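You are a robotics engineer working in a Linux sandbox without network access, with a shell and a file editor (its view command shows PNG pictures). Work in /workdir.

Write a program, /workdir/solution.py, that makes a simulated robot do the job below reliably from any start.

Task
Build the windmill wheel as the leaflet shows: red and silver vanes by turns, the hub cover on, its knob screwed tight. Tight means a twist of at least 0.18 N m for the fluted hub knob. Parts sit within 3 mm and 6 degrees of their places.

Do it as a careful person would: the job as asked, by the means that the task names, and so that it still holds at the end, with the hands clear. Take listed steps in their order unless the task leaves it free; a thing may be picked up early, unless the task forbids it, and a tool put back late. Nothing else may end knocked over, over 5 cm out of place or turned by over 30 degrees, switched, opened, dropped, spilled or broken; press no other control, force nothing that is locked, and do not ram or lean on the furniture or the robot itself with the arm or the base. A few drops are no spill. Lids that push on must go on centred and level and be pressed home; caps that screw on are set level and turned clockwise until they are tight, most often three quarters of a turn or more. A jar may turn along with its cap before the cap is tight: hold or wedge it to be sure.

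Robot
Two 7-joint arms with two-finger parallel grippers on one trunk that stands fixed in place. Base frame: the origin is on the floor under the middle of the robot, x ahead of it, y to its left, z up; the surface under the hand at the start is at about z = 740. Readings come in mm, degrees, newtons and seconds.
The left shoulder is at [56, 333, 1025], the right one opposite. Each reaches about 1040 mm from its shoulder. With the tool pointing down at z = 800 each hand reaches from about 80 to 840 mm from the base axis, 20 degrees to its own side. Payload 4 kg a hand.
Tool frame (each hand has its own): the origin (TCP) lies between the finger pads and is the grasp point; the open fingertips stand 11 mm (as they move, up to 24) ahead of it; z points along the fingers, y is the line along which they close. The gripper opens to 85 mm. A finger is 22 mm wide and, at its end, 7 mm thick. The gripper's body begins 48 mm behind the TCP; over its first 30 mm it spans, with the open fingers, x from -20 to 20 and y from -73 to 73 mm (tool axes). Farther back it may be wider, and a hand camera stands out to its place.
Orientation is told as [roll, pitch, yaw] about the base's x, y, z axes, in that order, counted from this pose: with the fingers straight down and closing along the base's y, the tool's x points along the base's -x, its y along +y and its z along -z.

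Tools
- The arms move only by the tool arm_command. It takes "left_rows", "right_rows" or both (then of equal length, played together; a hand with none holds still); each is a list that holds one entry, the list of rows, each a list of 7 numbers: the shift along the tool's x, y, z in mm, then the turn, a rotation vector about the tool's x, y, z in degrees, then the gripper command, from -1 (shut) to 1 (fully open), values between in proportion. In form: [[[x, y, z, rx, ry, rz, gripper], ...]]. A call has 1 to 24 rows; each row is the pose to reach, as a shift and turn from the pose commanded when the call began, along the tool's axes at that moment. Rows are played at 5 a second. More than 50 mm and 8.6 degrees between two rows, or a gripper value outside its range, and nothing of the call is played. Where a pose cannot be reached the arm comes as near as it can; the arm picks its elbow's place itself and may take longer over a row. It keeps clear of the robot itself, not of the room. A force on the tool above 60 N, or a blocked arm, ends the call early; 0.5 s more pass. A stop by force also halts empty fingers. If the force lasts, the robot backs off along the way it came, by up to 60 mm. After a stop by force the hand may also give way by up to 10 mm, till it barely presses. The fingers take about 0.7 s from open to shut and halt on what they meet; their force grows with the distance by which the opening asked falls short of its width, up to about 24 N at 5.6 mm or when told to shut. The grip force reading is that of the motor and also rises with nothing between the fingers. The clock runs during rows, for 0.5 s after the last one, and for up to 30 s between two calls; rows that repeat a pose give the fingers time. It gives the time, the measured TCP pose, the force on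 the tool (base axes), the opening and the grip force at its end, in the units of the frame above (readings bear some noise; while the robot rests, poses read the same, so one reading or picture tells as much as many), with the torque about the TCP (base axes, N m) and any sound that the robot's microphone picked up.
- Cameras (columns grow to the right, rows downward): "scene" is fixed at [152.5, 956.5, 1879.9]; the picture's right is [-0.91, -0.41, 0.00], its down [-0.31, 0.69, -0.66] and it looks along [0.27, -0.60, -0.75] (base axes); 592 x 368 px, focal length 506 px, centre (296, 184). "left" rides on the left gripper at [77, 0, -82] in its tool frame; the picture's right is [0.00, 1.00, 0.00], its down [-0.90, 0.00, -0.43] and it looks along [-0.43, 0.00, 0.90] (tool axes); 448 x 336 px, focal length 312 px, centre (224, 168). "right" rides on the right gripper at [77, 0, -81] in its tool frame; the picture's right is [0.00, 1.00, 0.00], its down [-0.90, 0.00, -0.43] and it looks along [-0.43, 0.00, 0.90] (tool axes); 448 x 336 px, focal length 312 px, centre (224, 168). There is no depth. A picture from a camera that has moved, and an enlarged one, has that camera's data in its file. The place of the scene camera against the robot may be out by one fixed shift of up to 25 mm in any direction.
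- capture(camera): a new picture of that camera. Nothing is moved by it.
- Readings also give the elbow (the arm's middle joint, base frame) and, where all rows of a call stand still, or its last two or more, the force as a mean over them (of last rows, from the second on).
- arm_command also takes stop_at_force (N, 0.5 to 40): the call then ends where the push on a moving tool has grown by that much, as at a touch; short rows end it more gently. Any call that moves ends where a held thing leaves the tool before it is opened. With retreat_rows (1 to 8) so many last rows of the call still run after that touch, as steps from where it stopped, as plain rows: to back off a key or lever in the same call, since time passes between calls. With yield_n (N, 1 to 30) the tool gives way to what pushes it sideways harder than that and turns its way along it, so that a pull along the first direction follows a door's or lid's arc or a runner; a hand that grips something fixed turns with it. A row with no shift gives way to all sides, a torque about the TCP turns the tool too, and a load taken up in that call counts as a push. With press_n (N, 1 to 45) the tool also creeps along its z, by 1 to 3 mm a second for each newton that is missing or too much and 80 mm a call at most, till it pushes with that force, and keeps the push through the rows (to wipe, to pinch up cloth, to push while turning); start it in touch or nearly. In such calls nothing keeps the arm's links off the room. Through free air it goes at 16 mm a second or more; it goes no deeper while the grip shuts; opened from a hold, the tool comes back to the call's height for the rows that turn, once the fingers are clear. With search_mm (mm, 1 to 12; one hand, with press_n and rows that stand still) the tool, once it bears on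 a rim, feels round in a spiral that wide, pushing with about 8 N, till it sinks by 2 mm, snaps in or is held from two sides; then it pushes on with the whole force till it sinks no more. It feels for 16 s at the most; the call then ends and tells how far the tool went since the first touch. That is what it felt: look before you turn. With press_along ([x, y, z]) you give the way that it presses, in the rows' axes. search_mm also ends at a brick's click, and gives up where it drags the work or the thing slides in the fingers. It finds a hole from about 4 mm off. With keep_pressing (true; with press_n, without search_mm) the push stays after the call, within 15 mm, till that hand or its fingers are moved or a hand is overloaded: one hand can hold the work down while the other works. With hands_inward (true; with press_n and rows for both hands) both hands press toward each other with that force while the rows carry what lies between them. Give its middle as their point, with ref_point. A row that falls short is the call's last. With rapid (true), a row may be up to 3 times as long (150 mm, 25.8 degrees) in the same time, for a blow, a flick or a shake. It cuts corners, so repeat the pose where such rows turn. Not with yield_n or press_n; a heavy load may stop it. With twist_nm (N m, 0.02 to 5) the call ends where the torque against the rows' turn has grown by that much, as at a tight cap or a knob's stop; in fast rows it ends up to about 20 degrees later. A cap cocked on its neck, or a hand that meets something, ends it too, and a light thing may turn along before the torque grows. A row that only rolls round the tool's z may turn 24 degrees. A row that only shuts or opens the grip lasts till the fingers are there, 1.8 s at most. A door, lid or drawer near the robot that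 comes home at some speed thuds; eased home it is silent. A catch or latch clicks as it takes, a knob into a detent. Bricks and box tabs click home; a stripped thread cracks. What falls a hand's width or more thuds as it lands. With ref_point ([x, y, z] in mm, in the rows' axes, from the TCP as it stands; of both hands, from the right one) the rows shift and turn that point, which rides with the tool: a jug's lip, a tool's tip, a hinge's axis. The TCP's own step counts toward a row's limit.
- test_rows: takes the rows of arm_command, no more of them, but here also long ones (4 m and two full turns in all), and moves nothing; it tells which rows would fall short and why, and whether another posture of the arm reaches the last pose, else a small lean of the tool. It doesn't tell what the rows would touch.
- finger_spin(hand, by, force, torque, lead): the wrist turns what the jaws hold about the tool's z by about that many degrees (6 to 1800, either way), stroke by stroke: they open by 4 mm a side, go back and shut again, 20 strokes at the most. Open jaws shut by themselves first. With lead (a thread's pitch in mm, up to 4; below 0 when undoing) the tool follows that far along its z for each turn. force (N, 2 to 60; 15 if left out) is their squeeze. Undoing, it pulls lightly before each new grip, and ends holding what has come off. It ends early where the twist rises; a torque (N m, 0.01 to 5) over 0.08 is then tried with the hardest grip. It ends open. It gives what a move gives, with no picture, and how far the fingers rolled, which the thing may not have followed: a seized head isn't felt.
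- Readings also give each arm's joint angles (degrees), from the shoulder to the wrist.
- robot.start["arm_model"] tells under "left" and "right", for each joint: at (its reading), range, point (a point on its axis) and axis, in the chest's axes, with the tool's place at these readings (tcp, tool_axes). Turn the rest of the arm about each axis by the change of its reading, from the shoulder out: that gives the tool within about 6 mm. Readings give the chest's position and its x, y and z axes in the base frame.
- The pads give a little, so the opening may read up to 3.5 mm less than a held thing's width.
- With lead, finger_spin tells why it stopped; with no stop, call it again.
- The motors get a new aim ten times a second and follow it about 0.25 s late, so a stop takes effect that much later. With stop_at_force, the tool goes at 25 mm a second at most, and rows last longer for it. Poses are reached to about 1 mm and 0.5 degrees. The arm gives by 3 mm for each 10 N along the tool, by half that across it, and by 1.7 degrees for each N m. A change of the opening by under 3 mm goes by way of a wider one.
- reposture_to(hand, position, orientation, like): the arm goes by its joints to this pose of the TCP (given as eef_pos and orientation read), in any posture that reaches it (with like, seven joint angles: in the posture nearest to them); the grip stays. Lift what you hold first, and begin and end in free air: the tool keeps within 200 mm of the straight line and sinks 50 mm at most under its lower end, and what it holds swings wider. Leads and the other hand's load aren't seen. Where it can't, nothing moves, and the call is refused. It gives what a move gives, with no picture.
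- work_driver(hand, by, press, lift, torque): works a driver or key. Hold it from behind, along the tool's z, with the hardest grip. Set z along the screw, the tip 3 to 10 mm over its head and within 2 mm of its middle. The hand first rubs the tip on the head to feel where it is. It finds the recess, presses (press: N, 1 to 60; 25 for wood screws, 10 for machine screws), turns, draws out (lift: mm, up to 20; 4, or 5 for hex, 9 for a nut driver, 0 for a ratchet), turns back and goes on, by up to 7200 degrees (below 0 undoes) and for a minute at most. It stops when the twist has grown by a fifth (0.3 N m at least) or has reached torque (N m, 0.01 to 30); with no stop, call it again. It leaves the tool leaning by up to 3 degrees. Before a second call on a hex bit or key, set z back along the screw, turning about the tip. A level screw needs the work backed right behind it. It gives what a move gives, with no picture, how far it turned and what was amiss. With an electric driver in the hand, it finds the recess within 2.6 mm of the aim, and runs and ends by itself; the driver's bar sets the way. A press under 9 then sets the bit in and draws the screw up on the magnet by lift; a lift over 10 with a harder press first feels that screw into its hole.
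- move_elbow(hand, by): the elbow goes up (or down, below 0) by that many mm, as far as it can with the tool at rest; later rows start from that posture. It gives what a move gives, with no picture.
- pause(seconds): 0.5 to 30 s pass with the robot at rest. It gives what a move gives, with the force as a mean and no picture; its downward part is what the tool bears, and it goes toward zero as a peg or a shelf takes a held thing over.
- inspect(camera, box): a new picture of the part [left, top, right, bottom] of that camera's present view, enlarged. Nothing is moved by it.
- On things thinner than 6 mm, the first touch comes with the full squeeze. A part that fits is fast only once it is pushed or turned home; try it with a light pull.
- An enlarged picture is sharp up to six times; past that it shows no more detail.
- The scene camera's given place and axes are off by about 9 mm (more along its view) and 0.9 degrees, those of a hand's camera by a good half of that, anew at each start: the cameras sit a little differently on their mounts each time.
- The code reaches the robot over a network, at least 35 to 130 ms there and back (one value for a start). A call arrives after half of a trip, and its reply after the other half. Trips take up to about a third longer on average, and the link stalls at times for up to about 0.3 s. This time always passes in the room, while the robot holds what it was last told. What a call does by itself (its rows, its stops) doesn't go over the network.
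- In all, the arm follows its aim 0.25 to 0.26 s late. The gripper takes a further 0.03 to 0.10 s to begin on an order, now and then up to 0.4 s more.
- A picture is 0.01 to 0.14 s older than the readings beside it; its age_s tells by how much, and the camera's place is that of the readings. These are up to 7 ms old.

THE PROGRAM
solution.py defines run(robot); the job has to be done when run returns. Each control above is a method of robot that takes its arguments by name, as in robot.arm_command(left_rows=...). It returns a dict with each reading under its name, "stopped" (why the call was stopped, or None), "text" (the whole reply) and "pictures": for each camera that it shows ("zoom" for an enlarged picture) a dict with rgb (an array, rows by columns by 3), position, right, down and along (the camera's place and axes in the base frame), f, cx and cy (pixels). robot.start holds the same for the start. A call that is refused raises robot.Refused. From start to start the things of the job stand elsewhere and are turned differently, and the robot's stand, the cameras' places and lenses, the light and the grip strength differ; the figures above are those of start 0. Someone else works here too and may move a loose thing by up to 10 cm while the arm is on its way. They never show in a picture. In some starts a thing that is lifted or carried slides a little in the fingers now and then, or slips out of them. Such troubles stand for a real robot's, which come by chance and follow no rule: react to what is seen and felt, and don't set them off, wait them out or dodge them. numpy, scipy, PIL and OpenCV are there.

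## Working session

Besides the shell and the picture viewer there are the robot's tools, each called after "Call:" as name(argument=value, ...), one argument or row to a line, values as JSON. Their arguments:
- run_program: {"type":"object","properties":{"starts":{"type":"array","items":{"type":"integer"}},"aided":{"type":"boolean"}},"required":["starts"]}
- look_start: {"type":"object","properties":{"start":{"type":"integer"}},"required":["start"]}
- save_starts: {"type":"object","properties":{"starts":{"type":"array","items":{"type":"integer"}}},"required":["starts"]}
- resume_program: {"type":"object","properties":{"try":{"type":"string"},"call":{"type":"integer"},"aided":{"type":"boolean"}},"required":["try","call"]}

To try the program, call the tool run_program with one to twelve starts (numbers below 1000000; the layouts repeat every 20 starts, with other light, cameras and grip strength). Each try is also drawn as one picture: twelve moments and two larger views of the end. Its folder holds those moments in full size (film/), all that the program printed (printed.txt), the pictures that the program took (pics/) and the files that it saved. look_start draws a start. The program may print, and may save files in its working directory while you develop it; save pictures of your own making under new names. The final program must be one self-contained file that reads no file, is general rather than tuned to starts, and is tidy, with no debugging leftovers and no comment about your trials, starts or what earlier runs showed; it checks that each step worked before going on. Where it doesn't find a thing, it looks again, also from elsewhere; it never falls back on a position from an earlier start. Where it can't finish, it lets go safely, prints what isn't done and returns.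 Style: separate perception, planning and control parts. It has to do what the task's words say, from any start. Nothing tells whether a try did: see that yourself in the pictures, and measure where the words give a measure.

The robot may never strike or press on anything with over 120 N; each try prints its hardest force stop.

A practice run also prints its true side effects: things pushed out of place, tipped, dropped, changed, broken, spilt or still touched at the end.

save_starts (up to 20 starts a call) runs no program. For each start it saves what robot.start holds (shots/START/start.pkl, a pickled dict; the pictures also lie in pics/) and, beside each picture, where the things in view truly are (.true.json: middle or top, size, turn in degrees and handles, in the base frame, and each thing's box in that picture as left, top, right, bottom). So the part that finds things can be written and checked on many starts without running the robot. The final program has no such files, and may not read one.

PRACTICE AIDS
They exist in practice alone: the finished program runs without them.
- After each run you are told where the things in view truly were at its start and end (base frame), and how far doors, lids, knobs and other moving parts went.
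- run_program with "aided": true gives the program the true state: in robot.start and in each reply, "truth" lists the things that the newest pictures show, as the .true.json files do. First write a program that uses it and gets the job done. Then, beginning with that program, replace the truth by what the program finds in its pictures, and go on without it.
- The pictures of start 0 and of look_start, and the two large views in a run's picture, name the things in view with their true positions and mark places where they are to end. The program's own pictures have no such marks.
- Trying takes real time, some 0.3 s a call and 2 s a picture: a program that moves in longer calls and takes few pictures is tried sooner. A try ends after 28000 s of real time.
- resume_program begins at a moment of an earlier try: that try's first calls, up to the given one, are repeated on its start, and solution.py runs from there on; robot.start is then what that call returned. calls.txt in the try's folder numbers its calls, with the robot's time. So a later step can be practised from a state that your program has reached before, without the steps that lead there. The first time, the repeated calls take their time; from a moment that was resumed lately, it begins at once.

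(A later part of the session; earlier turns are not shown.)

View /workdir/v/a.png

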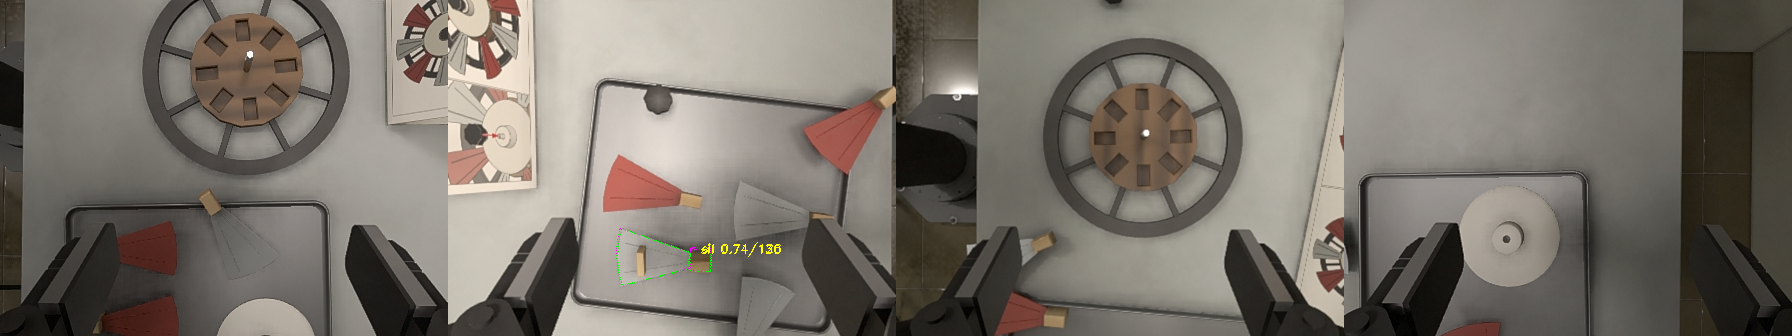

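```bash
cd /workdir && wc -l src/*.py && cat src/6_job.py
```

```text
  132 src/1_geometry.py
  267 src/2_models.py
  495 src/3_perception.py
  411 src/4_planning.py
  206 src/5_control.py
  401 src/6_job.py
 1912 total

# =============================================================================
# The job
# =============================================================================

TRIES = 10  # setbacks that one step may have
SURVEY_HEIGHT = 450
HEAVIEST = 1.2  # no part weighs that much by itself
# The knob needs 0.18 N m. It is turned to FIRM; where the fingers slip before that, TIGHT will do.
TIGHT, FIRM = 0.24, 0.36


class Job:
    def __init__(self, robot):
        link = Link(robot)
        self.arms = {side: Arm(link, side) for side in SIDES}
        self.scene = Scene()
        self.hint = None  # where a part was last known before it went missing
        self.screwing_plans = []  # those tried so far

    def steps(self):
        """The leaflet's steps in their order, between getting ready and the last check."""
        vanes = [f"{shape.name} {number}" for shape in VANES for number in (1, 2, 3, 4)]
        return [("finding the wheel frame", self.find_frame),
                *((f"setting up the {side} camera", partial(self.set_up_camera, side))
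                  for side in SIDES),
                ("finding the parts", self.survey),
                *((name, partial(self.mount_parts, count)) for count, name in enumerate(vanes, 1)),
                ("the hub cover", partial(self.mount_parts, 9)),
                ("setting the knob on", partial(self.mount_parts, 10)),
                ("screwing the knob tight", self.screw_knob),
                ("the last check", self.check_wheel)]

    def attempt(self, step):
        tries_left = TRIES
        while tries_left > 0:
            try:
                step()
                return True
            except Setback as setback:
                print("Setback:", setback)
                tries_left -= setback.tries
                if setback.where is not None:
                    self.hint = setback.where
                    self.scene.forget_near(setback.where)
                self.free_hands()
        return False

    # ---- moving about

    def send(self, side, goal):
        """Sends one arm to a pose, with the other one out of its way."""
        self.park(other_side(side))
        arm = self.arms[side]
        arm.rise()
        arm.travel(goal, self.scene.things())
        return arm

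    def park(self, side, nearby=()):
        arm = self.arms[side]
        if distance(arm.pose, rest_pose(side)) > 10:
            arm.rise()
            arm.travel(rest_pose(side), [*self.scene.things(), *nearby])

    def free_hands(self):
        """Sets down what is still held and lifts both hands clear."""
        for arm in self.arms.values():
            with suppress(Setback):
                if arm.load:
                    self.lay_down(arm)
            with suppress(Setback):
                if arm.load:
                    arm.set_down()
                elif arm.opening < arm.width - 3:
                    arm.set_opening(arm.width + 8)
                arm.rise()

    def withdraw(self):
        for side in SIDES:
            with suppress(Setback):
                self.park(side)

    # ---- looking

    def view_from(self, side, pose):
        self.arms[side].rise()
        self.arms[side].opening = 85
        return self.send(side, pose).look()

    def close_view(self, side, tool, thing, aside=0):
        return self.view_from(side, viewing_pose(self.scene, side, tool, thing, aside))

    def overhead_views(self, spots, height=SURVEY_HEIGHT, **wishes):
        for spot in spots:
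            if plan := plan_look(self.scene, spot, height, **wishes):
                yield self.view_from(*plan)

    def around_wheel(self, xs, ys):
        return place(self.scene.wheel.pose) + grid(xs, ys, [0])

    def find_frame(self):
        spots = [(600, 0), (600, 200), (600, -200), (450, 0), (700, 0)]
        for view in self.overhead_views(spots):
            if sighting := find_wheel(view, WHEEL, UNCALIBRATED):
                yaw = wrap(yaw_of(sighting.pose), WHEEL.period)
                self.scene.wheel = Thing(WHEEL, level_pose((*sighting.pose[:2, 3], TABLE), yaw))
                behind = self.overhead_views(self.around_wheel([130], [0, 120, -120]))
                self.note_leaflet(itertools.chain([view], behind))
                return
        raise Setback("the wheel frame is not to be seen")

    def note_leaflet(self, views):
        if sighting := next(filter(None, map(find_leaflet, views)), None):
            self.scene.leaflet = Thing(LEAFLET, sighting.pose)

    def set_up_camera(self, side):
        wheel = self.scene.wheel
        views, poses, mount = [], [], np.eye(4)
        overhead = self.overhead_views(self.around_wheel([0], [0]), sides=[side])
        near = (self.view_from(side, tool) for tool in calibration_poses(side, wheel))
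        for view in itertools.chain(overhead, near):
            view.pose = view.reported @ mount
            if sighting := find_wheel(view, WHEEL, UNCALIBRATED):
                views.append(view)
                poses.append(turned_like(sighting.pose, wheel.pose, WHEEL.period))
                mount, wheel.pose, error = calibrate(views, poses)
        if len(views) < 3 or error > 0.5:
            raise Setback(f"the {side} camera's pictures of the wheel frame do not agree")
        self.arms[side].mount = mount
        views[0].pose = views[0].reported @ mount
        self.note_leaflet(views[:1])

    def survey(self):
        for view in self.overhead_views(self.around_wheel([0], [-330, 0, 260, 470])):
            self.scene.take_in(view)

    def look_for(self, shape):
        """Looks for a missing part: first where it was lost, then all over the table."""
        near, self.hint = [] if self.hint is None else [self.hint], None
        everywhere = self.around_wheel([-70, 110], [-400, -200, 0, 200, 400, 550])
        for view in itertools.chain(self.overhead_views(near, 380), self.overhead_views(near, 300, facing=0),
                                    self.overhead_views(sorted(everywhere, key=lambda spot: spot[1]), 380, facing=0)):
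            self.scene.take_in(view, lost=shape)
            if not self.scene.is_missing(shape):
                return
        if not self.scene.lying(shape):
            raise Setback(f"a {shape.name} is not to be found")

    def follow_wheel(self, view, in_front=()):
        if not self.scene.track_wheel(view, in_front):
            raise Setback("the wheel frame is not seen where it was")

    def regain_wheel(self):
        views = self.overhead_views(self.around_wheel([-20], [0, 120, -120]))
        if self.scene.wheel_lost and not any(map(self.scene.locate_wheel, views)):
            raise Setback("the wheel frame is not to be found")

    # ---- taking and placing

    def mount_parts(self, count):
        """Mounts parts in the leaflet's order until so many sit in the wheel."""
        while len(self.scene.filled_seats()) < count:
            side, part, hold, seat = self.choose_transfer(next(filter(self.scene.open_seats, PARTS)))
            if seat and seat.shape is COVER:
                self.check_seats(self.scene.filled_seats())
            arm = self.arms[side]
            self.take(arm, part, self.reach_for(arm, part, hold))
            if is_upside_down(part.pose):
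                self.turn_over(arm)
            if not seat:
                raise Setback(f"the {part.shape.name} first has to lie elsewhere")
            self.insert(arm, seat)
            seated = Thing(seat.shape, self.scene.pose_of(seat))
            self.check_seats([seat], self.close_view(side, arm.pose, seated))

    def choose_transfer(self, shape):
        if self.scene.is_missing(shape):
            self.look_for(shape)
        self.regain_wheel()
        if transfer := plan_transfer(self.scene, shape):
            return transfer
        part = self.scene.lying(shape)[0]
        views = list(self.overhead_views(part.middle + grid([0], [-45, 45], [0]), 260, facing=0))
        if views and self.scene.track_part(views, part) and (transfer := plan_transfer(self.scene, shape)):
            return transfer
        raise Setback(f"no {shape.name} can be gripped", part.middle)

    def reach_for(self, arm, part, hold):
        """Measures the part from two places on the way to it. Returns how to grip it."""
        def grasp(*views):
            if views and not self.scene.track_part(views, part):
                raise Setback(f"the {part.shape.name} does not lie where it was seen before")
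            choice = taking_choice(self.scene, arm.side, part, hold)
            if choice is NO_CHOICE:
                raise Setback(f"the {part.shape.name} cannot be gripped as planned")
            return choice

        self.hint = part.middle
        first = self.close_view(arm.side, grasp().tool, part, aside=35)
        arm.opening = GRIPS[part.shape].taking + 16
        arm.move(raised(grasp(first).tool, 32))
        return grasp(first, arm.look())

    def take(self, arm, part, choice):
        shape, tool = part.shape, taking_pose(part.shape, choice.tool)
        arm.opening = choice.opening
        arm.move(raised(tool, 24))
        if arm.feel_toward(tool, 5) and distance(arm.pose, tool) > 3:
            raise Setback(f"the fingers met something above the {shape.name}", part.middle)
        arm.set_opening(0)
        if abs(arm.width - GRIPS[shape].width) > 3:
            raise Setback(f"the fingers shut to {arm.width:.0f} mm at the {shape.name}", part.middle)
        self.scene.lift_off(part)
        arm.load = Thing(shape, settled_in_fingers(shape, inv(arm.pose) @ part.pose))
        arm.rise()
        if all(arm.weigh_load() > HEAVIEST for _ in range(2)):
            arm.set_down()
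            raise Setback(f"the {shape.name} is caught on something", part.middle, tries=4)

    def turn_over(self, arm):
        """The other hand takes the held vane by its blade, rolls it over and gives it back."""
        load, helper = arm.load, self.arms[other_side(arm.side)]
        plan = plan_turning(self.scene, arm.side, load)
        if not plan:
            raise Setback(f"the hands cannot meet to turn the {load.shape.name} over")
        self.send(arm.side, plan.tool).look_at_load()
        sweep = arm.pose @ load.pose @ plan.sweep
        helper.opening = BLADE_OPENING
        helper.travel(backed_off(sweep[0]), [*self.scene.things(), *arm.placed(arm.pose)])
        try:
            if helper.feel_toward(sweep[0], 4, step=5) and distance(helper.pose, sweep[0]) > 3:
                raise Setback("the fingers met something on their way to the blade")
            helper.set_opening(0)
            if not helper.feel_toward(sweep[0] @ shift(0, 0, -7), 3, step=1):
                raise Setback("the fingers have no hold of the blade")
            helper.move(sweep[0])
            arm.load = None
            arm.set_opening(ROLLING_OPENING)
            helper.follow(list(sweep))
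            load.pose = load.pose @ rolled(180)
        finally:
            arm.set_opening(0)
            arm.load = load
            helper.set_opening(BLADE_OPENING)
            helper.move(backed_off(helper.aim))
            self.park(helper.side, arm.placed(arm.pose))
        arm.check_load()

    def lay_down(self, arm):
        arm.rise()
        part, = arm.carried()
        tool = plan_resting(self.scene, arm.side, part, inv(as_if_upright(part.pose)) @ arm.pose)
        if tool is None:
            raise Setback(f"there is no bare place for the {part.shape.name}")
        self.scene.loose.append(self.send(arm.side, arm.clear_pose(tool)).set_down())

    def line_up(self, arm, seat):
        """Holds the part over its seat and measures both. Returns the tool pose that seats it."""
        scene, load = self.scene, arm.load
        for _ in range(4):
            choice = leaving_choice(arm.side, seat.shape, inv(load.pose), scene.pose_of(seat), scene.things())
            if choice is NO_CHOICE:
                break
            in_seat = inv(scene.pose_of(seat)) @ choice.tool @ load.pose
            view = self.send(arm.side, arm.clear_pose(choice.tool)).look_at_load()
            self.follow_wheel(view, arm.carried())
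            home = scene.pose_of(seat) @ in_seat @ inv(load.pose)
            if level_distance(arm.pose, home) < 15 and turn_between(arm.pose, home) < 8:
                return home
        raise Setback(f"the {seat.shape.name} cannot be brought over its seat")

    def insert(self, arm, seat):
        def way_left():
            return arm.pose[2, 3] - home[2, 3]

        play = min(seat.entry / 2, 4)
        for _ in range(3):
            home = self.line_up(arm, seat)
            arm.move(raised(home, max(way_left(), seat.entry + 6)))
            if not arm.feel_toward(raised(home, seat.entry + 5), 5, step=5):
                arm.feel_toward(raised(home, -10), 5, step=3)
            if 0.6 * play < way_left() < seat.entry + 4:
                arm.wiggle_in()
            if -7 < way_left() < play:
                arm.let_go()
                seat.filled = True
                arm.rise(CLEAR_HEIGHT + 15)
                return
        raise Setback(f"the {seat.shape.name} does not go home")

    # ---- checking

    def wheel_views(self, *taken):
        """Pictures in which the wheel is measured: first those at hand, then new ones."""
        yield from filter(self.scene.track_wheel, taken)
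        for aside in (0, 70, -70):
            self.regain_wheel()
            views = self.overhead_views(self.around_wheel([-15], [aside]), 360)
            yield from filter(self.scene.track_wheel, views)

    def misplaced(self, seats, *taken):
        """The seats whose parts no picture shows in place."""
        for view in self.wheel_views(*taken):
            seats = [seat for seat in seats if not self.scene.shows_seated(view, seat)]
            if not seats:
                break
        return seats

    def check_seats(self, seats, *taken):
        """Has every part that is not in its seat mounted anew."""
        for seat in (wrong := self.misplaced(seats, *taken)):
            seat.filled = False
        if wrong:
            where = place(self.scene.pose_of(wrong[0]))
            raise Setback(f"a {wrong[0].shape.name} does not sit right", where)

    def check_wheel(self):
        if wrong := self.misplaced(self.scene.seats):
            raise Setback("not seen in place: " + ", ".join(seat.shape.name for seat in wrong))

    # ---- the knob

    def screw_knob(self):
        scene = self.scene
        self.regain_wheel()
        plan = plan_screwing(scene, self.screwing_plans)
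        if not plan:
            raise Setback("the hands cannot both reach the wheel")
        self.screwing_plans.append(plan)
        turner, holder = self.arms[plan.turner], self.arms[plan.holder]
        rest = scene.wheel.pose @ plan.rest

        def wheel_now():
            self.follow_wheel(turner.look(), [Thing(hand_shape(0), holder.pose)])
            if distance(scene.wheel.pose @ plan.rest, rest) > 8:
                raise Setback("the wheel frame has moved")
            return scene.wheel.pose

        turner.opening, holder.opening = 60, 0
        self.send(plan.turner, raised(scene.wheel.pose @ plan.grip, 50))
        wheel_now()
        holder.travel(backed_off(raised(rest, 45)), scene.things())
        try:
            holder.move(raised(rest, 35))
            self.hold_frame(holder, wheel_now() @ plan.rest)
            wheel = wheel_now()
            self.tighten(turner, wheel @ plan.grip, place(wheel), plan.stroke)
        finally:
            turner.set_opening(GRIPS[KNOB].leaving)
            turner.rise(CLEAR_HEIGHT + 30)
            holder.rise(TABLE + 45)
            holder.move(backed_off(holder.aim))
            self.park(plan.holder)
        scene.seats[-1].offset = shift(0, 0, KNOB_SEAT)
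        if self.misplaced(scene.seats[-1:], turner.look()):
            raise Setback("the knob does not sit down on the cover")

    def hold_frame(self, arm, rest):
        arm.move(raised(rest, 25))
        arm.feel_toward(raised(rest, -7), 4)
        if abs(arm.pose[2, 3] - rest[2, 3]) > 4:
            raise Setback("the fingers did not come down on the ring")
        arm.press([arm.aim] * 5, 15, keep_pressing=True)

    def tighten(self, arm, grip, axis, stroke):
        """Turns the knob clockwise, stroke by stroke, until it resists with the twist asked."""
        def arc(start, end, step):
            angles = np.linspace(start, end, int(abs(end - start) / step) + 2)[1:]
            return [turn_about(axis, -angle * Z) @ grip for angle in angles]

        def angle_now():
            return wrap(facing_of(grip) - facing_of(arm.pose))

        arm.opening = GRIPS[KNOB].leaving
        arm.move(raised(grip, 35))
        if arm.feel_toward(grip, 5) and distance(arm.pose, grip) > 3:
            raise Setback("the fingers met something above the knob")
        free_run, twists = 360 * (THREAD_START - KNOB_SEAT) / THREAD_PITCH, []
        for _ in range(int(1.6 * free_run / stroke)):
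            arm.set_opening(0)
            if abs(arm.width - GRIPS[KNOB].width) > 3:
                raise Setback(f"the fingers shut to {arm.width:.0f} mm at the knob")
            if arm.press(arc(0, stroke, 6), 4, twist_nm=0.25):
                twists.append(arm.wind_up(arc(angle_now(), stroke + 5, 3)[:15], axis, FIRM))
                if max(twists) >= (TIGHT if len(twists) > 2 else FIRM):
                    return
            arm.set_opening(GRIPS[KNOB].leaving)
            arm.follow(arc(angle_now(), 0, 7.5))
        raise Setback("the knob does not tighten")


def run(robot):
    job = Job(robot)
    steps = job.steps()
    while steps and job.attempt(steps[0][1]):
        steps.pop(0)
    job.withdraw()
    if steps:
        print("Not done:", "; ".join(name for name, _ in steps))
    else:
        print("The windmill wheel is built and its knob is tight.")
```

```bash
cd /workdir && cat src/4_planning.py
```

```text
# =============================================================================
# Planning
# =============================================================================

SIDES = {"left": 1, "right": -1}
SHOULDERS = {side: np.array([60, 330 * sign, 1025]) for side, sign in SIDES.items()}
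UPPER_ARM, FOREARM, WRIST_TO_TCP = 420.8, 314.4, 309.5
CAMERA_PLACE, CAMERA_TILT = np.array([77, 0, -82]), 25.5
ARM_GAP = 160  # between the middle lines of the two arms
CLEAR_HEIGHT = TABLE + STUD_TOP + 10  # whatever travels stays above this
SAG_ROOM = 33  # so much lower, there is nothing to meet but the stud and the leaflet

# How a part is gripped: its width there, the openings for taking it and for
# letting it go, and where the fingertips lie in the part's frame.
Grip = namedtuple("Grip", "width taking leaving tips")
GRIPS = {SILVER_VANE: Grip(14, 30, 20, (-1.5, 0, 12)), RED_VANE: Grip(14, 30, 20, (-1.5, 0, 12)),
         COVER: Grip(33, 52, 46, (0, 0, 7)), KNOB: Grip(32, 48, 46, (0, 0, 10))}
BLADE_OPENING = 38  # for taking a vane by its blade
ROLLING_OPENING = 55  # lets a vane's block roll between the fingers

# The hand has to find `room` around it at `tool`, with its fingers at `opening`.
Choice = namedtuple("Choice", "cost tool opening room")
NO_CHOICE = Choice(np.inf, None, None, None)
# `hold` is the tool in the part's frame. Without a seat, the part is only to be
# laid down at a better place.
Transfer = namedtuple("Transfer", "side part hold seat")
# `tool` holds a vane out; `sweep` lists the poses of the other tool in the vane's frame.
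Turning = namedtuple("Turning", "tool sweep")
# `grip` and `rest` are the two tools in the wheel's frame.
Screwing = namedtuple("Screwing", "turner grip stroke holder rest")


def other_side(side):
    return "left" if side == "right" else "right"


def tool_pose(position, facing, lean=(0, 0, 0)):
    """Fingers down with the camera toward `facing`, then leant by a rotation vector."""
    return shift(*position) @ turn(lean) @ turn(facing * Z) @ turn(180 * X)


def backed_off(tool):
    return tool @ shift(0, 0, -70)


def lean_of(tool):
    return swing(-Z, tool[:3, 2])


def facing_of(tool):
    return yaw_of(turn(-lean_of(tool)) @ tool)


def twist_of(side, tool):
    """How far the camera is turned from facing away from the shoulder, the way the wrist rolls."""
    wrist = wrist_of(side, tool)
    roll = bearing(forearm_axes(wrist)[0] @ tool[:3, :3])
    return roll + wrap(facing_of(tool) - bearing(wrist) - roll)


def wrist_of(side, tool):
    """Where the wrist is, counted from the shoulder."""
    return apply(tool, -WRIST_TO_TCP * Z) - SHOULDERS[side]


def forearm_axes(wrist):
    """The directions along the forearm and to its underside, with the elbow up."""
    span, outward = norm(wrist), unit(wrist * (1, 1, 0))
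    cosine = (FOREARM ** 2 + span ** 2 - UPPER_ARM ** 2) / (2 * FOREARM * span)
    slope = np.arcsin(wrist[2] / span) - np.arccos(np.clip(cosine, -1, 1))
    return np.cos(slope) * outward + np.sin(slope) * Z, np.sin(slope) * outward - np.cos(slope) * Z


def arm_line(side, tool):
    """Points along the arm from the shoulder to the gripper, with the elbow up."""
    wrist = wrist_of(side, tool)
    joints = [0 * Z, wrist - FOREARM * forearm_axes(wrist)[0], wrist, wrist + 150 * tool[:3, 2]]
    return SHOULDERS[side] + np.linspace(joints[:-1], joints[1:], 10).reshape(-1, 3)


def arm_gap(side, tools, other_tools):
    """The least distance between the arms' middle lines over all these poses."""
    line = KDTree(np.vstack([arm_line(side, tool) for tool in tools]))
    return min(line.query(arm_line(other_side(side), tool))[0].min() for tool in other_tools)


def strain(side, tool):
    """How near a pose brings the arm to its limits, elbow up; infinite beyond them."""
    axis, wrist = tool[:3, 2], wrist_of(side, tool)
    span = norm(wrist)
    if not 280 < span < 724 or norm(wrist[:2]) < 130:
        return np.inf
    forearm, underside = forearm_axes(wrist)
    bend, roll = angle_between(forearm, axis), abs(bearing(forearm @ tool[:3, :3]))
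    if axis @ underside < 0.15 or bend > 112 or roll > 168:
        return np.inf
    return max(span - 695, 0) / 20 + max(roll - 140, 0) / 40 + max(30 - bend, 0) / 20


def swivel_of(side, tool, elbow):
    """How far the elbow has swung away from its highest place."""
    wrist = wrist_of(side, tool)
    return angle_between(np.cross(wrist, elbow - SHOULDERS[side]), np.cross(wrist, Z))


def rest_pose(side):
    return tool_pose((400, 520 * SIDES[side], 960), 0)


def overhead_pose(spot, height, facing):
    """The tool pose that has the camera look straight down on a spot."""
    tool = tool_pose((spot[0], spot[1], TABLE + height), facing) @ turn(CAMERA_TILT * Y)
    return tool @ shift(*-CAMERA_PLACE)


def lowest_point(things):
    return min(thing.points[:, 2].min() for thing in things)


def is_free(things, obstacles, margin=1.0):
    """Whether nothing touches; the leaflet and the other hand are given a wider berth."""
    return not any(thing.touches(other, 12 if other.shape.name in ("leaflet", "hand") else margin)
                   for thing in things for other in obstacles)


def plan_look(scene, spot, height, sides=SIDES, facing=None):
    """The arm and the pose for a picture from above, or None."""
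    options = []
    for side, angle in itertools.product(sides, range(-180, 180, 30)):
        tool = overhead_pose(spot, height, angle)
        wanted = -90 * SIDES[side] if facing is None else facing
        cost = strain(side, tool) + abs(wrap(angle - wanted)) / 180 - spot[1] * SIDES[side] / 500
        if cost < np.inf and is_free([Thing(hand_shape(85), tool)], scene.things()):
            options.append((cost, side, tool))
    return min(options, key=lambda option: option[0])[1:] if options else None


def calibration_poses(side, wheel):
    """Poses that show the wheel from near and far, from three sides and off their own axis."""
    for twist, height, offset in ((-80, 150, 35), (0, 190, -10), (90, 250, 40)):
        centre = place(wheel.pose)
        ahead = bearing(centre - SHOULDERS[side])
        facing = ahead + twist * SIDES[side]
        upright = tool_pose(centre + height * Z + offset * heading(facing), facing)
        leant = (turn_about(centre, lean * heading(ahead - 90)) @ upright for lean in range(0, 36, 3))
        yield from itertools.islice((tool for tool in leant if strain(side, tool) < 0.5), 1)


def pitched_grasp(tips, facing, pitch, width):
    """The tool, pitched about its closing line, with the fingertips' low corner level with `tips`."""
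    tool = tool_pose(np.add(tips, 11 * abs(np.sin(np.radians(pitch))) * Z), facing)
    return tool @ turn(pitch * Y) @ shift(0, 0, -fingertip(width))


@lru_cache(maxsize=None)
def holds(shape):
    """The ways to hold a part: the arm, the tool in the part's frame, and how awkward that is."""
    grip = GRIPS[shape]
    facings = (0, 180) if shape in VANES else (0,)
    pitches = (0, 10, -10, 20, -20, 28, -28) if shape in VANES else (0, 12, 24, 36, -12)
    return [(side, pitched_grasp(grip.tips, facing, pitch, grip.width), (pitch / 20) ** 2 + facing / 60)
            for side, facing, pitch in itertools.product(SIDES, facings, pitches)]


def settled_in_fingers(shape, pose):
    """A part's pose in the tool frame once the pads have squared and centred it."""
    tips = apply(pose, GRIPS[shape].tips)
    across = unit(np.cross(pose[:3, 2], X)) if shape not in VANES else pose[:3, 1]
    squared = turn_about(tips, swing(across, np.sign(across[1]) * Y)) @ pose
    return shift(0, -tips[1], 0) @ squared


def sagged(load):
    """A held part, in the tool frame, as it would hang after a bad slide in the fingers."""
    slide = shift(0, 0, 8) @ turn(-0.62 * load.middle[0] * Y)
    return Thing(load.shape, PINCH @ slide @ inv(PINCH) @ load.pose)


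def equivalents(shape, pose):
    return [pose @ turn(yaw * Z) for yaw in np.arange(0, 360, shape.period or 22.5)]


def best_choice(side, choices, obstacles):
    """The cheapest choice that the arm reaches from above and that leaves the hand room."""
    best = NO_CHOICE
    for choice in sorted(choices, key=lambda choice: choice.cost):
        if choice.cost >= best.cost:
            break
        cost = choice.cost + max(strain(side, raised(choice.tool, lift)) for lift in (0, 85))
        hands = (Thing(hand_shape(choice.opening), raised(choice.tool, lift)) for lift in (0, 15))
        if cost < best.cost and is_free(hands, obstacles, choice.room):
            best = choice._replace(cost=cost)
    return best


def taking_pose(shape, tool):
    """The pose, raised as far as needed to keep the fingertips off a tray's rim."""
    if shape is COVER:
        return tool
    fingers = Thing(hand_shape(GRIPS[shape].taking, False), tool)
    return raised(tool, np.clip(TRAY_RIM + 1.5 - lowest_point([fingers]), 0, 4.5))


@lru_cache(maxsize=None)
def makeshifts(shape):
    """How a grip may stray from the best one, in the part's frame, where reach or room is short.

    The pads may meet a vane askew, high up or far back; it rights itself in them.
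    """
    grip = GRIPS[shape]
    fits = ((0, grip.taking, 5), (0.5, grip.taking, 2), (3, grip.width + 7, 0.5))
    skews, backs = ((0, 6, -6, 12, -12, 20, -20), (0, 7, 13)) if shape in VANES else ((0,), (0,))
    return [Choice(cost + (skew / 7) ** 2 + lift + back,
                   turn_about(grip.tips, skew * X) @ shift(-back, 0, lift), opening, room)
            for skew, back, lift, (cost, opening, room)
            in itertools.product(skews, backs, (0, 3, 6), fits) if back + lift < 17]


def taking_choice(scene, side, part, hold):
    if is_upside_down(part.pose) and lean_of(hold)[1] > 15:  # no room for the hand that turns it
        return NO_CHOICE
    choices = []
    for pose in equivalents(part.shape, as_if_upright(part.pose)):
        twist = abs(twist_of(side, pose @ hold)) / 500
        choices += [way._replace(cost=way.cost + twist, tool=pose @ way.tool @ hold)
                    for way in makeshifts(part.shape)]
    return best_choice(side, choices, scene.things(part))


def leaving_choice(side, shape, hold, goal, obstacles):
    choices = [Choice(abs(twist_of(side, pose @ hold)) / 500, pose @ hold, GRIPS[shape].leaving, 1)
               for pose in equivalents(shape, goal)]
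    return best_choice(side, choices, obstacles)


def leaving_costs(scene, seat):
    """For each way to hold the seat's part, how awkward it is to bring it home so."""
    obstacles = [thing for thing in scene.things() if thing not in scene.loose]
    return np.array([cost + leaving_choice(side, seat.shape, hold, scene.pose_of(seat), obstacles).cost
                     for side, hold, cost in holds(seat.shape)])


def in_the_way(scene, part):
    """Whether a loose part lies on the wheel or where a blade is to come."""
    blades = [Thing(seat.shape, scene.pose_of(seat)) for shape in VANES for seat in scene.open_seats(shape)]
    return (norm(part.points[:, :2] - scene.wheel.pose[:2, 3], axis=1).min() < RING_MIDDLE
            or not is_free([part], blades))


def plan_transfer(scene, shape):
    """Shares out the loose parts of one shape among their seats and picks the next to move."""
    parts, seats = scene.lying(shape), scene.open_seats(shape)
    blockers = [part for part in scene.loose if in_the_way(scene, part)]
    takes = {part: [taking_choice(scene, side, part, hold) for side, hold, _ in holds(part.shape)]
             for part in parts + blockers}

    def transfer(part, seat, extra_costs):
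        k = np.argmin([take.cost + extra for take, extra in zip(takes[part], extra_costs)])
        side, hold, _ = holds(part.shape)[k]
        if takes[part][k].cost + extra_costs[k] < np.inf:
            hides_vanes = part.shape is COVER and part in blockers
            return Transfer(side, part, hold, None if hides_vanes else seat)
        return transfer(part, None, [cost for _, _, cost in holds(part.shape)]) if seat else None

    leaves = np.array([leaving_costs(scene, seat) for seat in seats])
    costs = np.array([[take.cost for take in takes[part]] for part in parts])[:, None] + leaves
    pairs = zip(*linear_sum_assignment(np.minimum(costs.min(2), 40)))
    options = [transfer(parts[i], seats[j], leaves[j]) for i, j in pairs if parts[i] in blockers
               or is_free([Thing(shape, scene.pose_of(seats[j]))], blockers)]
    options += [transfer(part, None, [cost for _, _, cost in holds(part.shape)])
                for part in blockers if part not in parts]
    return max(filter(None, options), default=None,
               key=lambda option: (option.part in blockers, bool(option.seat), option.part.middle[2]))


def plan_resting(scene, side, part, hold):
    """The tool pose that leaves a held part on bare table, where it can be taken home from."""
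    shape, obstacles = part.shape, scene.things()
    costs = np.min([leaving_costs(scene, seat) for seat in scene.open_seats(shape)], axis=0)
    onward = [holds(shape)[k] for k in costs.argsort()[:3]]
    spots = sorted(scene.table_spots(20), key=lambda spot: norm(spot - part.middle))
    for spot, yaw in itertools.product(spots, range(0, 360, 30) if shape in VANES else [0]):
        laid = Thing(shape, level_pose(spot, yaw))
        if scene.is_bare(laid.points) and is_free([laid], obstacles, 25):
            choice = leaving_choice(side, shape, hold, laid.pose, obstacles)
            if choice.cost < 1 and any(taking_choice(scene, next_side, laid, next_hold).cost < 1.3
                                       for next_side, next_hold, _ in onward):
                return choice.tool
    return None


def blade_sweeps():
    """Ways to roll a vane over by the end of its blade, as tool poses in the vane's frame."""
    pinch = make_pose((101, 0, 0), np.column_stack([-Y, Z, -X]))
    for face, way in itertools.product((0, 180), (1, -1)):
        yield np.array([rolled(way * angle) @ BLADE @ turn(face * X) @ pinch
                        for angle in np.linspace(0, 180, 25)])


def plan_turning(scene, side, load):
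    """Where the hands meet to turn a vane over: above the table, if possible off the wheel."""
    helper, sweeps, options = other_side(side), list(blade_sweeps()), []
    for spot, yaw, slope in itertools.product(scene.table_spots(70), (60, 90, 120), (35, 55)):
        vane = level_pose(spot + 115 * Z, -yaw * SIDES[side]) @ turn(-slope * Y) @ rolled(180)
        tool = vane @ inv(load.pose)
        cost = (strain(side, tool) + abs(spot[1]) / 200
                + max(200 - level_distance(vane, scene.wheel.pose), 0) / 100
                + 10 * np.mean(~scene.table[cells_under(spot + circle(80, 8))]))
        for sweep in sweeps if cost < np.inf else ():
            poses = [*(vane @ sweep[::3]), *backed_off(vane @ sweep[[0, -1]])]
            twist = max(abs(twist_of(helper, pose)) for pose in poses[-2:]) / 100
            total = cost + twist + max(strain(helper, pose) for pose in poses)
            options += [(total, Turning(tool, sweep), poses)] if total < np.inf else []
    for _, turning, poses in sorted(options, key=lambda option: option[0]):
        hand = Thing(hand_shape(ROLLING_OPENING), turning.tool)
        helping = [Thing(hand_shape(BLADE_OPENING), pose) for pose in poses]
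        if (arm_gap(side, [turning.tool], poses) > ARM_GAP and is_free(helping, [hand])
                and is_free([hand, *helping], scene.things(), 10)):
            return turning
    return None


def viewing_pose(scene, side, tool, thing, aside):
    """A pose like the tool's, above the clear height, that shows all of a thing from close by."""
    hand = hand_shape(85)
    centred = make_pose(thing.middle, tool[:3, :3]) @ shift(-15, 0, -75)
    for share, way in itertools.product((1, 0.6, 0.3, 0), (1, -1, 0)):
        pose = blend(raised(tool, 40), centred, share) @ shift(0, way * aside, 0)
        pose = raised(pose, max(CLEAR_HEIGHT + 15 - lowest_point([Thing(hand, pose)]), 0))
        if strain(side, pose) < np.inf and is_free([Thing(hand, pose)], scene.things()):
            break
    return pose


def ring_rests():
    """Tool poses in the wheel's frame with the shut fingertips on the ring between two vanes."""
    for facing, lean in itertools.product((0, 90, 180, 270), (18, 26, 36, 46)):
        tool = tool_pose((0, 0, 0), facing, lean * Y)
        tips = Thing(hand_shape(0, False), tool).points
        lowest = tips[tips[:, 2] < tips[:, 2].min() + 0.1].mean(0)
        for gap in np.arange(22.5, 360, 45):
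            yield turn(gap * Z) @ shift(*((RING_MIDDLE, 0, RING_TOP) - lowest)) @ tool


def knob_sweeps():
    """Ways to turn the knob: how awkward each is, its stroke, and its poses in the wheel's frame."""
    tips = np.add(GRIPS[KNOB].tips, KNOB_SEAT * Z)
    for pitch, stroke in itertools.product((0, 12, 24, 36), (135, 90, 45)):
        for facing in range(0, 360, 15):
            grip = pitched_grasp(tips, facing, pitch, GRIPS[KNOB].width)
            yield pitch / 8 + 270 / stroke, stroke, [turn(-angle * Z) @ grip for angle in
                                                     np.arange(0, stroke + 1, 22.5)]


def plan_screwing(scene, failed):
    """One hand turns the knob while the other rests on the ring, unlike in the failed plans."""
    wheel, options = scene.wheel.pose, []
    for turner, (cost, stroke, sweep) in itertools.product(SIDES, knob_sweeps()):
        sweep = wheel @ sweep
        cost += (abs(twist_of(turner, sweep[len(sweep) // 2])) / 90
                 + max(strain(turner, raised(tool, lift)) for tool in sweep for lift in (0, 50))
                 + sum((plan.turner, plan.stroke) == (turner, stroke) for plan in failed))
        options += [(cost, turner, stroke, sweep)] if cost < np.inf else []
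    rests = [Choice(norm(lean_of(rest)) / 40 + sum(distance(rest, plan.rest) < 30 for plan in failed),
                    wheel @ rest, 0, 1) for rest in ring_rests()]
    for _, turner, stroke, sweep in sorted(options, key=lambda option: option[0]):
        holder = other_side(turner)
        hands = [Thing(hand_shape(GRIPS[KNOB].leaving + 14), tool)
                 for tool in (*sweep, raised(sweep[0], 50))]
        tools = [hand.pose for hand in hands]
        apart = [rest._replace(cost=rest.cost + SIDES[turner] * (rest.tool - wheel)[1, 3] / 100)
                 for rest in rests if arm_gap(turner, tools, [rest.tool]) > ARM_GAP]
        rest = best_choice(holder, apart, [*hands, *scene.things(scene.wheel)])
        if rest is not NO_CHOICE and is_free(hands, scene.things(scene.seats[-1])):
            return Screwing(turner, inv(wheel) @ sweep[0], stroke, holder, inv(wheel) @ rest.tool)
    return None


def in_rows(path, step=40.0, turn_step=7.5):
    """Poses along a path, given as a function from 0 to 1, that are close enough to be rows."""
    marks = [path(share) for share in np.linspace(0, 1, 9)]
    rate = max(max(distance(a, b) / step, turn_between(a, b) / turn_step) for a, b in zip(marks, marks[1:]))
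    count = max(int(np.ceil(8 * rate)), 1)
    return [path((k + 1) / count) for k in range(count)]


def plan_route(side, start, goal, wrist_roll, bodies, obstacles):
    """Rows through free air that keep the wrist within its range, or None.

    `bodies` are the hand and its load in the tool frame. Where the straight way
    is blocked, the route bows up and toward the robot.
    """
    first_twist = wrist_roll + wrap(twist_of(side, start) - wrist_roll)
    ends = np.array([[*place(tool), *lean_of(tool), twist]
                     for tool, twist in ((start, first_twist), (goal, twist_of(side, goal)))])

    def path(share, bow):
        state = ends[0] + share * (ends[1] - ends[0])
        position = state[:3] + bow * np.sin(np.pi * share)
        return tool_pose(position, state[6] - twist_of(side, tool_pose(position, 0, state[3:6])), state[3:6])

    def placed(tool):
        return [Thing(body.shape, tool @ body.pose) for body in bodies]

    obstacles = [thing for thing in obstacles if is_free(placed(start) + placed(goal), [thing], 5)]
    for up, back in ((0, 0), (20, 0), (40, 0), (60, 0), (20, 60), (40, 120), (100, 180)):
        route = partial(path, bow=up * Z - back * X)
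        if all(is_free(placed(tool), obstacles, 4) for tool in in_rows(route, 14)):
            return in_rows(route)
    return None
```

```bash
cd /workdir && cat src/5_control.py && cat src/1_geometry.py && cat dev/patch.py dev/build.sh
```

```text
# =============================================================================
# Control
# =============================================================================

ROWS_PER_CALL = 23
REST_JOINTS = [-25, 16, 5, 104, 0, 60, 30]


class Setback(Exception):
    """A step did not work and has used up so many tries; things near `where` may have moved."""

    def __init__(self, message, where=None, tries=1):
        super().__init__(message)
        self.where, self.tries = where, tries


class Link:
    """The robot and its latest readings."""

    def __init__(self, robot):
        self.robot = robot
        self.readings = dict(robot.start)

    def call(self, control, **arguments):
        try:
            reply = getattr(self.robot, control)(**arguments)
        except self.robot.Refused as refusal:
            raise Setback(f"{control} was refused: {refusal}") from refusal
        self.readings.update(reply)
        return reply


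class Arm:
    """One arm with its gripper and its camera."""

    def __init__(self, link, side):
        self.link, self.side = link, side
        self.aim = self.pose  # the commanded pose, from which rows count
        self.opening = 85.0
        self.mount = np.eye(4)  # from the camera's reported pose to its true one
        self.load = None  # the held part, in the tool frame

    def reading(self, name):
        return np.asarray(self.link.readings[f"{self.side}_{name}"], float)

    @property
    def pose(self):
        axes = Rotation.from_euler("xyz", self.reading("orientation"), degrees=True).as_matrix()
        return make_pose(self.reading("eef_pos"), axes @ np.diag([-1, 1, -1]))

    @property
    def width(self):
        return float(self.reading("gripper_width"))

    def weigh_load(self):
        self.play([self.aim] * 6)
        return -self.reading("mean force")[2]

    def carried(self):
        return [Thing(self.load.shape, self.pose @ self.load.pose)] if self.load else []

    def bodies(self):
        hand = Thing(hand_shape(round(max(self.width, self.opening))), np.eye(4))
        return [hand, self.load, sagged(self.load)] if self.load else [hand]

    def placed(self, tool):
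        return [Thing(body.shape, tool @ body.pose) for body in self.bodies()]

    def look(self):
        picture = self.link.call("capture", camera=self.side)["pictures"][self.side]
        return View(picture, self.mount, Thing(hand_shape(round(self.width), False), self.pose))

    def look_at_load(self):
        """Takes a picture and measures in it how the load sits in the fingers."""
        view = self.look()
        measured = measure_load(view, self.pose, self.load)
        if measured is None:
            raise Setback(f"the {self.load.shape.name} cannot be made out in the fingers")
        self.load.pose = measured
        return view

    def play(self, poses, **options):
        """Plays poses as rows. Returns whether the arm was stopped on the way."""
        gripper = float(np.clip(self.opening / 42.5 - 1, -1, 1))
        for first in range(0, len(poses), ROWS_PER_CALL):
            batch = poses[first:first + ROWS_PER_CALL]
            rows = [[*place(step).tolist(), *rotation_vector(step).tolist(), gripper]
                    for step in inv(self.aim) @ batch]
            reply = self.link.call("arm_command", **{f"{self.side}_rows": [rows]}, **options)
            self.aim = batch[-1]
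            short = "out of reach" in reply["text"] and self.is_astray()
            if short or reply["stopped"]:
                self.aim = self.pose
            self.check_load()
            if short:
                raise Setback(f"the {self.side} hand fell short of its aim")
            if reply["stopped"]:
                return True
        return False

    def is_astray(self):
        return distance(self.aim, self.pose) > 2.5 or turn_between(self.aim, self.pose) > 1.5

    def check_load(self):
        if self.load and self.width < GRIPS[self.load.shape].width - 5:
            name, self.load = self.load.shape.name, None
            raise Setback(f"the {name} has left the {self.side} hand", place(self.pose))

    def follow(self, poses):
        """Goes through free air and comes to rest."""
        if self.play([*poses, poses[-1]]):
            raise Setback(f"the {self.side} arm was stopped: {self.link.readings['stopped']}")
        self.aim = blend(self.aim, self.pose, 1 if self.is_astray() else 0.3)

    def line_to(self, goal, step):
        start = self.aim
        return in_rows(lambda share: blend(start, goal, share), step)

    def move(self, goal, step=20):
        self.follow(self.line_to(goal, step))

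    def mend_posture(self):
        """Restores the posture that the plans count on: no joint turned over, the elbow up."""
        joints = self.reading("joint angles")
        if not self.load and (np.abs(joints[[0, 2, 4]]).max() > 95 or joints[5] < 0):
            with suppress(Setback):
                self.rise(TABLE + 200)
            self.link.call("reposture_to", hand=self.side, orientation=[0, 0, 180], like=REST_JOINTS,
                           position=place(raised(rest_pose(self.side), 90)).tolist())
            self.aim = self.pose
        if swivel_of(self.side, self.pose, self.reading("elbow")) > 45:
            self.link.call("move_elbow", hand=self.side, by=200)
            self.aim = self.pose

    def travel(self, goal, obstacles):
        self.mend_posture()
        wrist_roll = -SIDES[self.side] * self.reading("joint angles")[6]
        rows = plan_route(self.side, self.aim, goal, wrist_roll, self.bodies(), obstacles)
        if not rows:
            raise Setback(f"the {self.side} hand finds no free way")
        self.follow(rows)

    def feel_toward(self, goal, force, step=4):
        """Goes slowly until something pushes back. Returns whether something did."""
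        start, way = self.aim, place(goal) - place(self.aim)
        touched = self.play([*self.line_to(goal, step), goal], stop_at_force=force)
        if touched and "on the row's line" in self.link.readings["stopped"]:
            self.aim = blend(start, goal, (place(self.pose) - place(start)) @ way / (way @ way))
        return touched

    def press(self, poses, force, **options):
        """Plays rows while pushing straight down."""
        down = (self.aim[:3, :3].T @ -Z).tolist()
        stopped = self.play(poses, press_n=force, press_along=down, **options)
        if not stopped:
            give = 1 + 0.3 * force
            self.aim = raised(self.aim, (self.pose - self.aim)[2, 3] - give)
        return stopped

    def wiggle_in(self):
        """Feels round for the opening under the held part and pushes it in."""
        self.press([self.aim] * 10, 10, search_mm=3)
        self.aim = self.pose

    def set_opening(self, opening):
        self.opening = opening
        self.play([self.aim])

    def let_go(self):
        opening, self.load = GRIPS[self.load.shape].leaving, None
        self.set_opening(opening)

    def set_down(self):
        """Lowers the load until it bears on something and lets go. Returns it as it then lies."""
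        self.feel_toward(raised(self.aim, TABLE - 3 - lowest_point(self.carried())), 3, step=5)
        part, = self.carried()
        self.let_go()
        return part

    def clear_pose(self, tool, height=CLEAR_HEIGHT):
        """The pose, raised until the hand and its load are above a height."""
        placed = self.placed(tool)
        lowest = min(lowest_point(placed[:2]), lowest_point(placed) + SAG_ROOM)
        return raised(tool, max(height - lowest, 0))

    def rise(self, height=CLEAR_HEIGHT):
        goal = self.clear_pose(self.aim, height)
        if distance(goal, self.aim) > 3:
            self.move(goal, 12)

    def wind_up(self, poses, axis, enough):
        """Turns clockwise about a vertical axis, step by step. Returns the most twist met.

        Single readings are noisy, so three in a row are averaged.
        """
        twists, most = [0, 0], 0
        for pose in poses:
            self.play([pose])
            lever = (place(self.pose) - axis) / 1000
            torque = self.reading("torque") + np.cross(lever, self.reading("contact_force"))
            twists.append(torque[2])
            most = max(most, np.mean(twists[-3:]))
            if most >= enough:
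                break
        return most
"""Builds the windmill wheel: silver vanes, red vanes, hub cover, knob.

The file has six parts: geometry, part models, perception, planning, control
and the job itself. Units are mm, degrees, N and N m; poses are 4 x 4 matrices
in the base frame.
"""
import itertools
from collections import namedtuple
from contextlib import suppress
from dataclasses import dataclass
from functools import cached_property, lru_cache, partial

import cv2
import numpy as np
from scipy.ndimage import map_coordinates
from scipy.optimize import least_squares, linear_sum_assignment
from scipy.spatial import ConvexHull, KDTree
from scipy.spatial.transform import Rotation

# =============================================================================
# Geometry
# =============================================================================

X, Y, Z = np.eye(3)
inv = np.linalg.inv
norm = np.linalg.norm


def make_pose(position=(0, 0, 0), axes=np.eye(3)):
    pose = np.eye(4)
    pose[:3, :3], pose[:3, 3] = axes, position
    return pose


def shift(x, y, z):
    return make_pose((x, y, z))


def turn(vector):
    """The rotation about the origin that a rotation vector gives."""
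    return make_pose(axes=Rotation.from_rotvec(vector, degrees=True).as_matrix())


def turn_about(point, vector):
    return shift(*point) @ turn(vector) @ shift(*-np.asarray(point))


def level_pose(position, yaw=0.0):
    return shift(*position) @ turn(yaw * Z)


def raised(pose, height):
    return shift(0, 0, height) @ pose


def place(pose):
    return pose[:3, 3].copy()


def apply(pose, points):
    return np.asarray(points, float) @ pose[:3, :3].T + pose[:3, 3]


def unit(vectors):
    return vectors / (norm(vectors, axis=-1, keepdims=True) + 1e-12)


def heading(angle):
    """Level unit vectors at these angles from the x axis."""
    angle = np.radians(angle)
    return np.stack([np.cos(angle), np.sin(angle), np.zeros_like(angle)], -1)


def bearing(vector):
    return np.degrees(np.arctan2(vector[1], vector[0]))


def wrap(angle, period=360.0):
    return (angle + period / 2) % period - period / 2


def angle_between(a, b):
    return np.degrees(np.arccos(np.clip(unit(a) @ unit(b), -1, 1)))


def swing(a, b):
    """The shortest rotation vector that takes direction a to direction b."""
    return unit(np.cross(a, b)) * angle_between(a, b)


def rotation_vector(pose):
    return Rotation.from_matrix(pose[:3, :3]).as_rotvec(degrees=True)


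def yaw_of(pose):
    return bearing(pose[:3, 0])


def tilt_of(pose):
    return angle_between(pose[:3, 2], Z)


def distance(a, b):
    return norm(place(a) - place(b))


def level_distance(a, b):
    return norm(a[:2, 3] - b[:2, 3])


def turn_between(a, b):
    return norm(rotation_vector(inv(a) @ b))


def turned_like(pose, other, period):
    """The pose, turned about its own z by whole periods to come nearest to the other's yaw."""
    gap = yaw_of(other) - yaw_of(pose)
    return pose @ turn((gap - wrap(gap, period) if period else gap) * Z)


def blend(a, b, share):
    axes = a @ turn(share * rotation_vector(inv(a) @ b))
    return make_pose(place(a) + share * (place(b) - place(a)), axes[:3, :3])


def grid(xs, ys, zs):
    return np.stack(np.meshgrid(xs, ys, zs, indexing="ij"), -1).reshape(-1, 3).astype(float)


def dot(a, b):
    return np.einsum("...i,...i->...", a, b)

import re
def sub(f,a,b,n=1):
    s=open(f).read()
    assert s.count(a)>=1,(f,a)
    assert n==0 or s.count(a)==n,(f,a,s.count(a))
    open(f,'w').write(s.replace(a,b))
def between(f,a,b,new):
    s=open(f).read();i=s.index(a);j=s.index(b,i) if b else len(s)
    open(f,'w').write(s[:i]+new+s[j:])
G,M,P,L,C,J=[f'/workdir/src/{n}.py' for n in ('1_geometry','2_models','3_perception','4_planning','5_control','6_job')]
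#!/bin/bash
cd /workdir
cat src/[1-6]_*.py > solution.py
if [ -n "$1" ]; then cat dev/hook.py >> solution.py; shift; for f in "$@"; do cat $f >> solution.py; done; fi
python -c "import solution" && wc -l solution.py; rm -rf __pycache__
```

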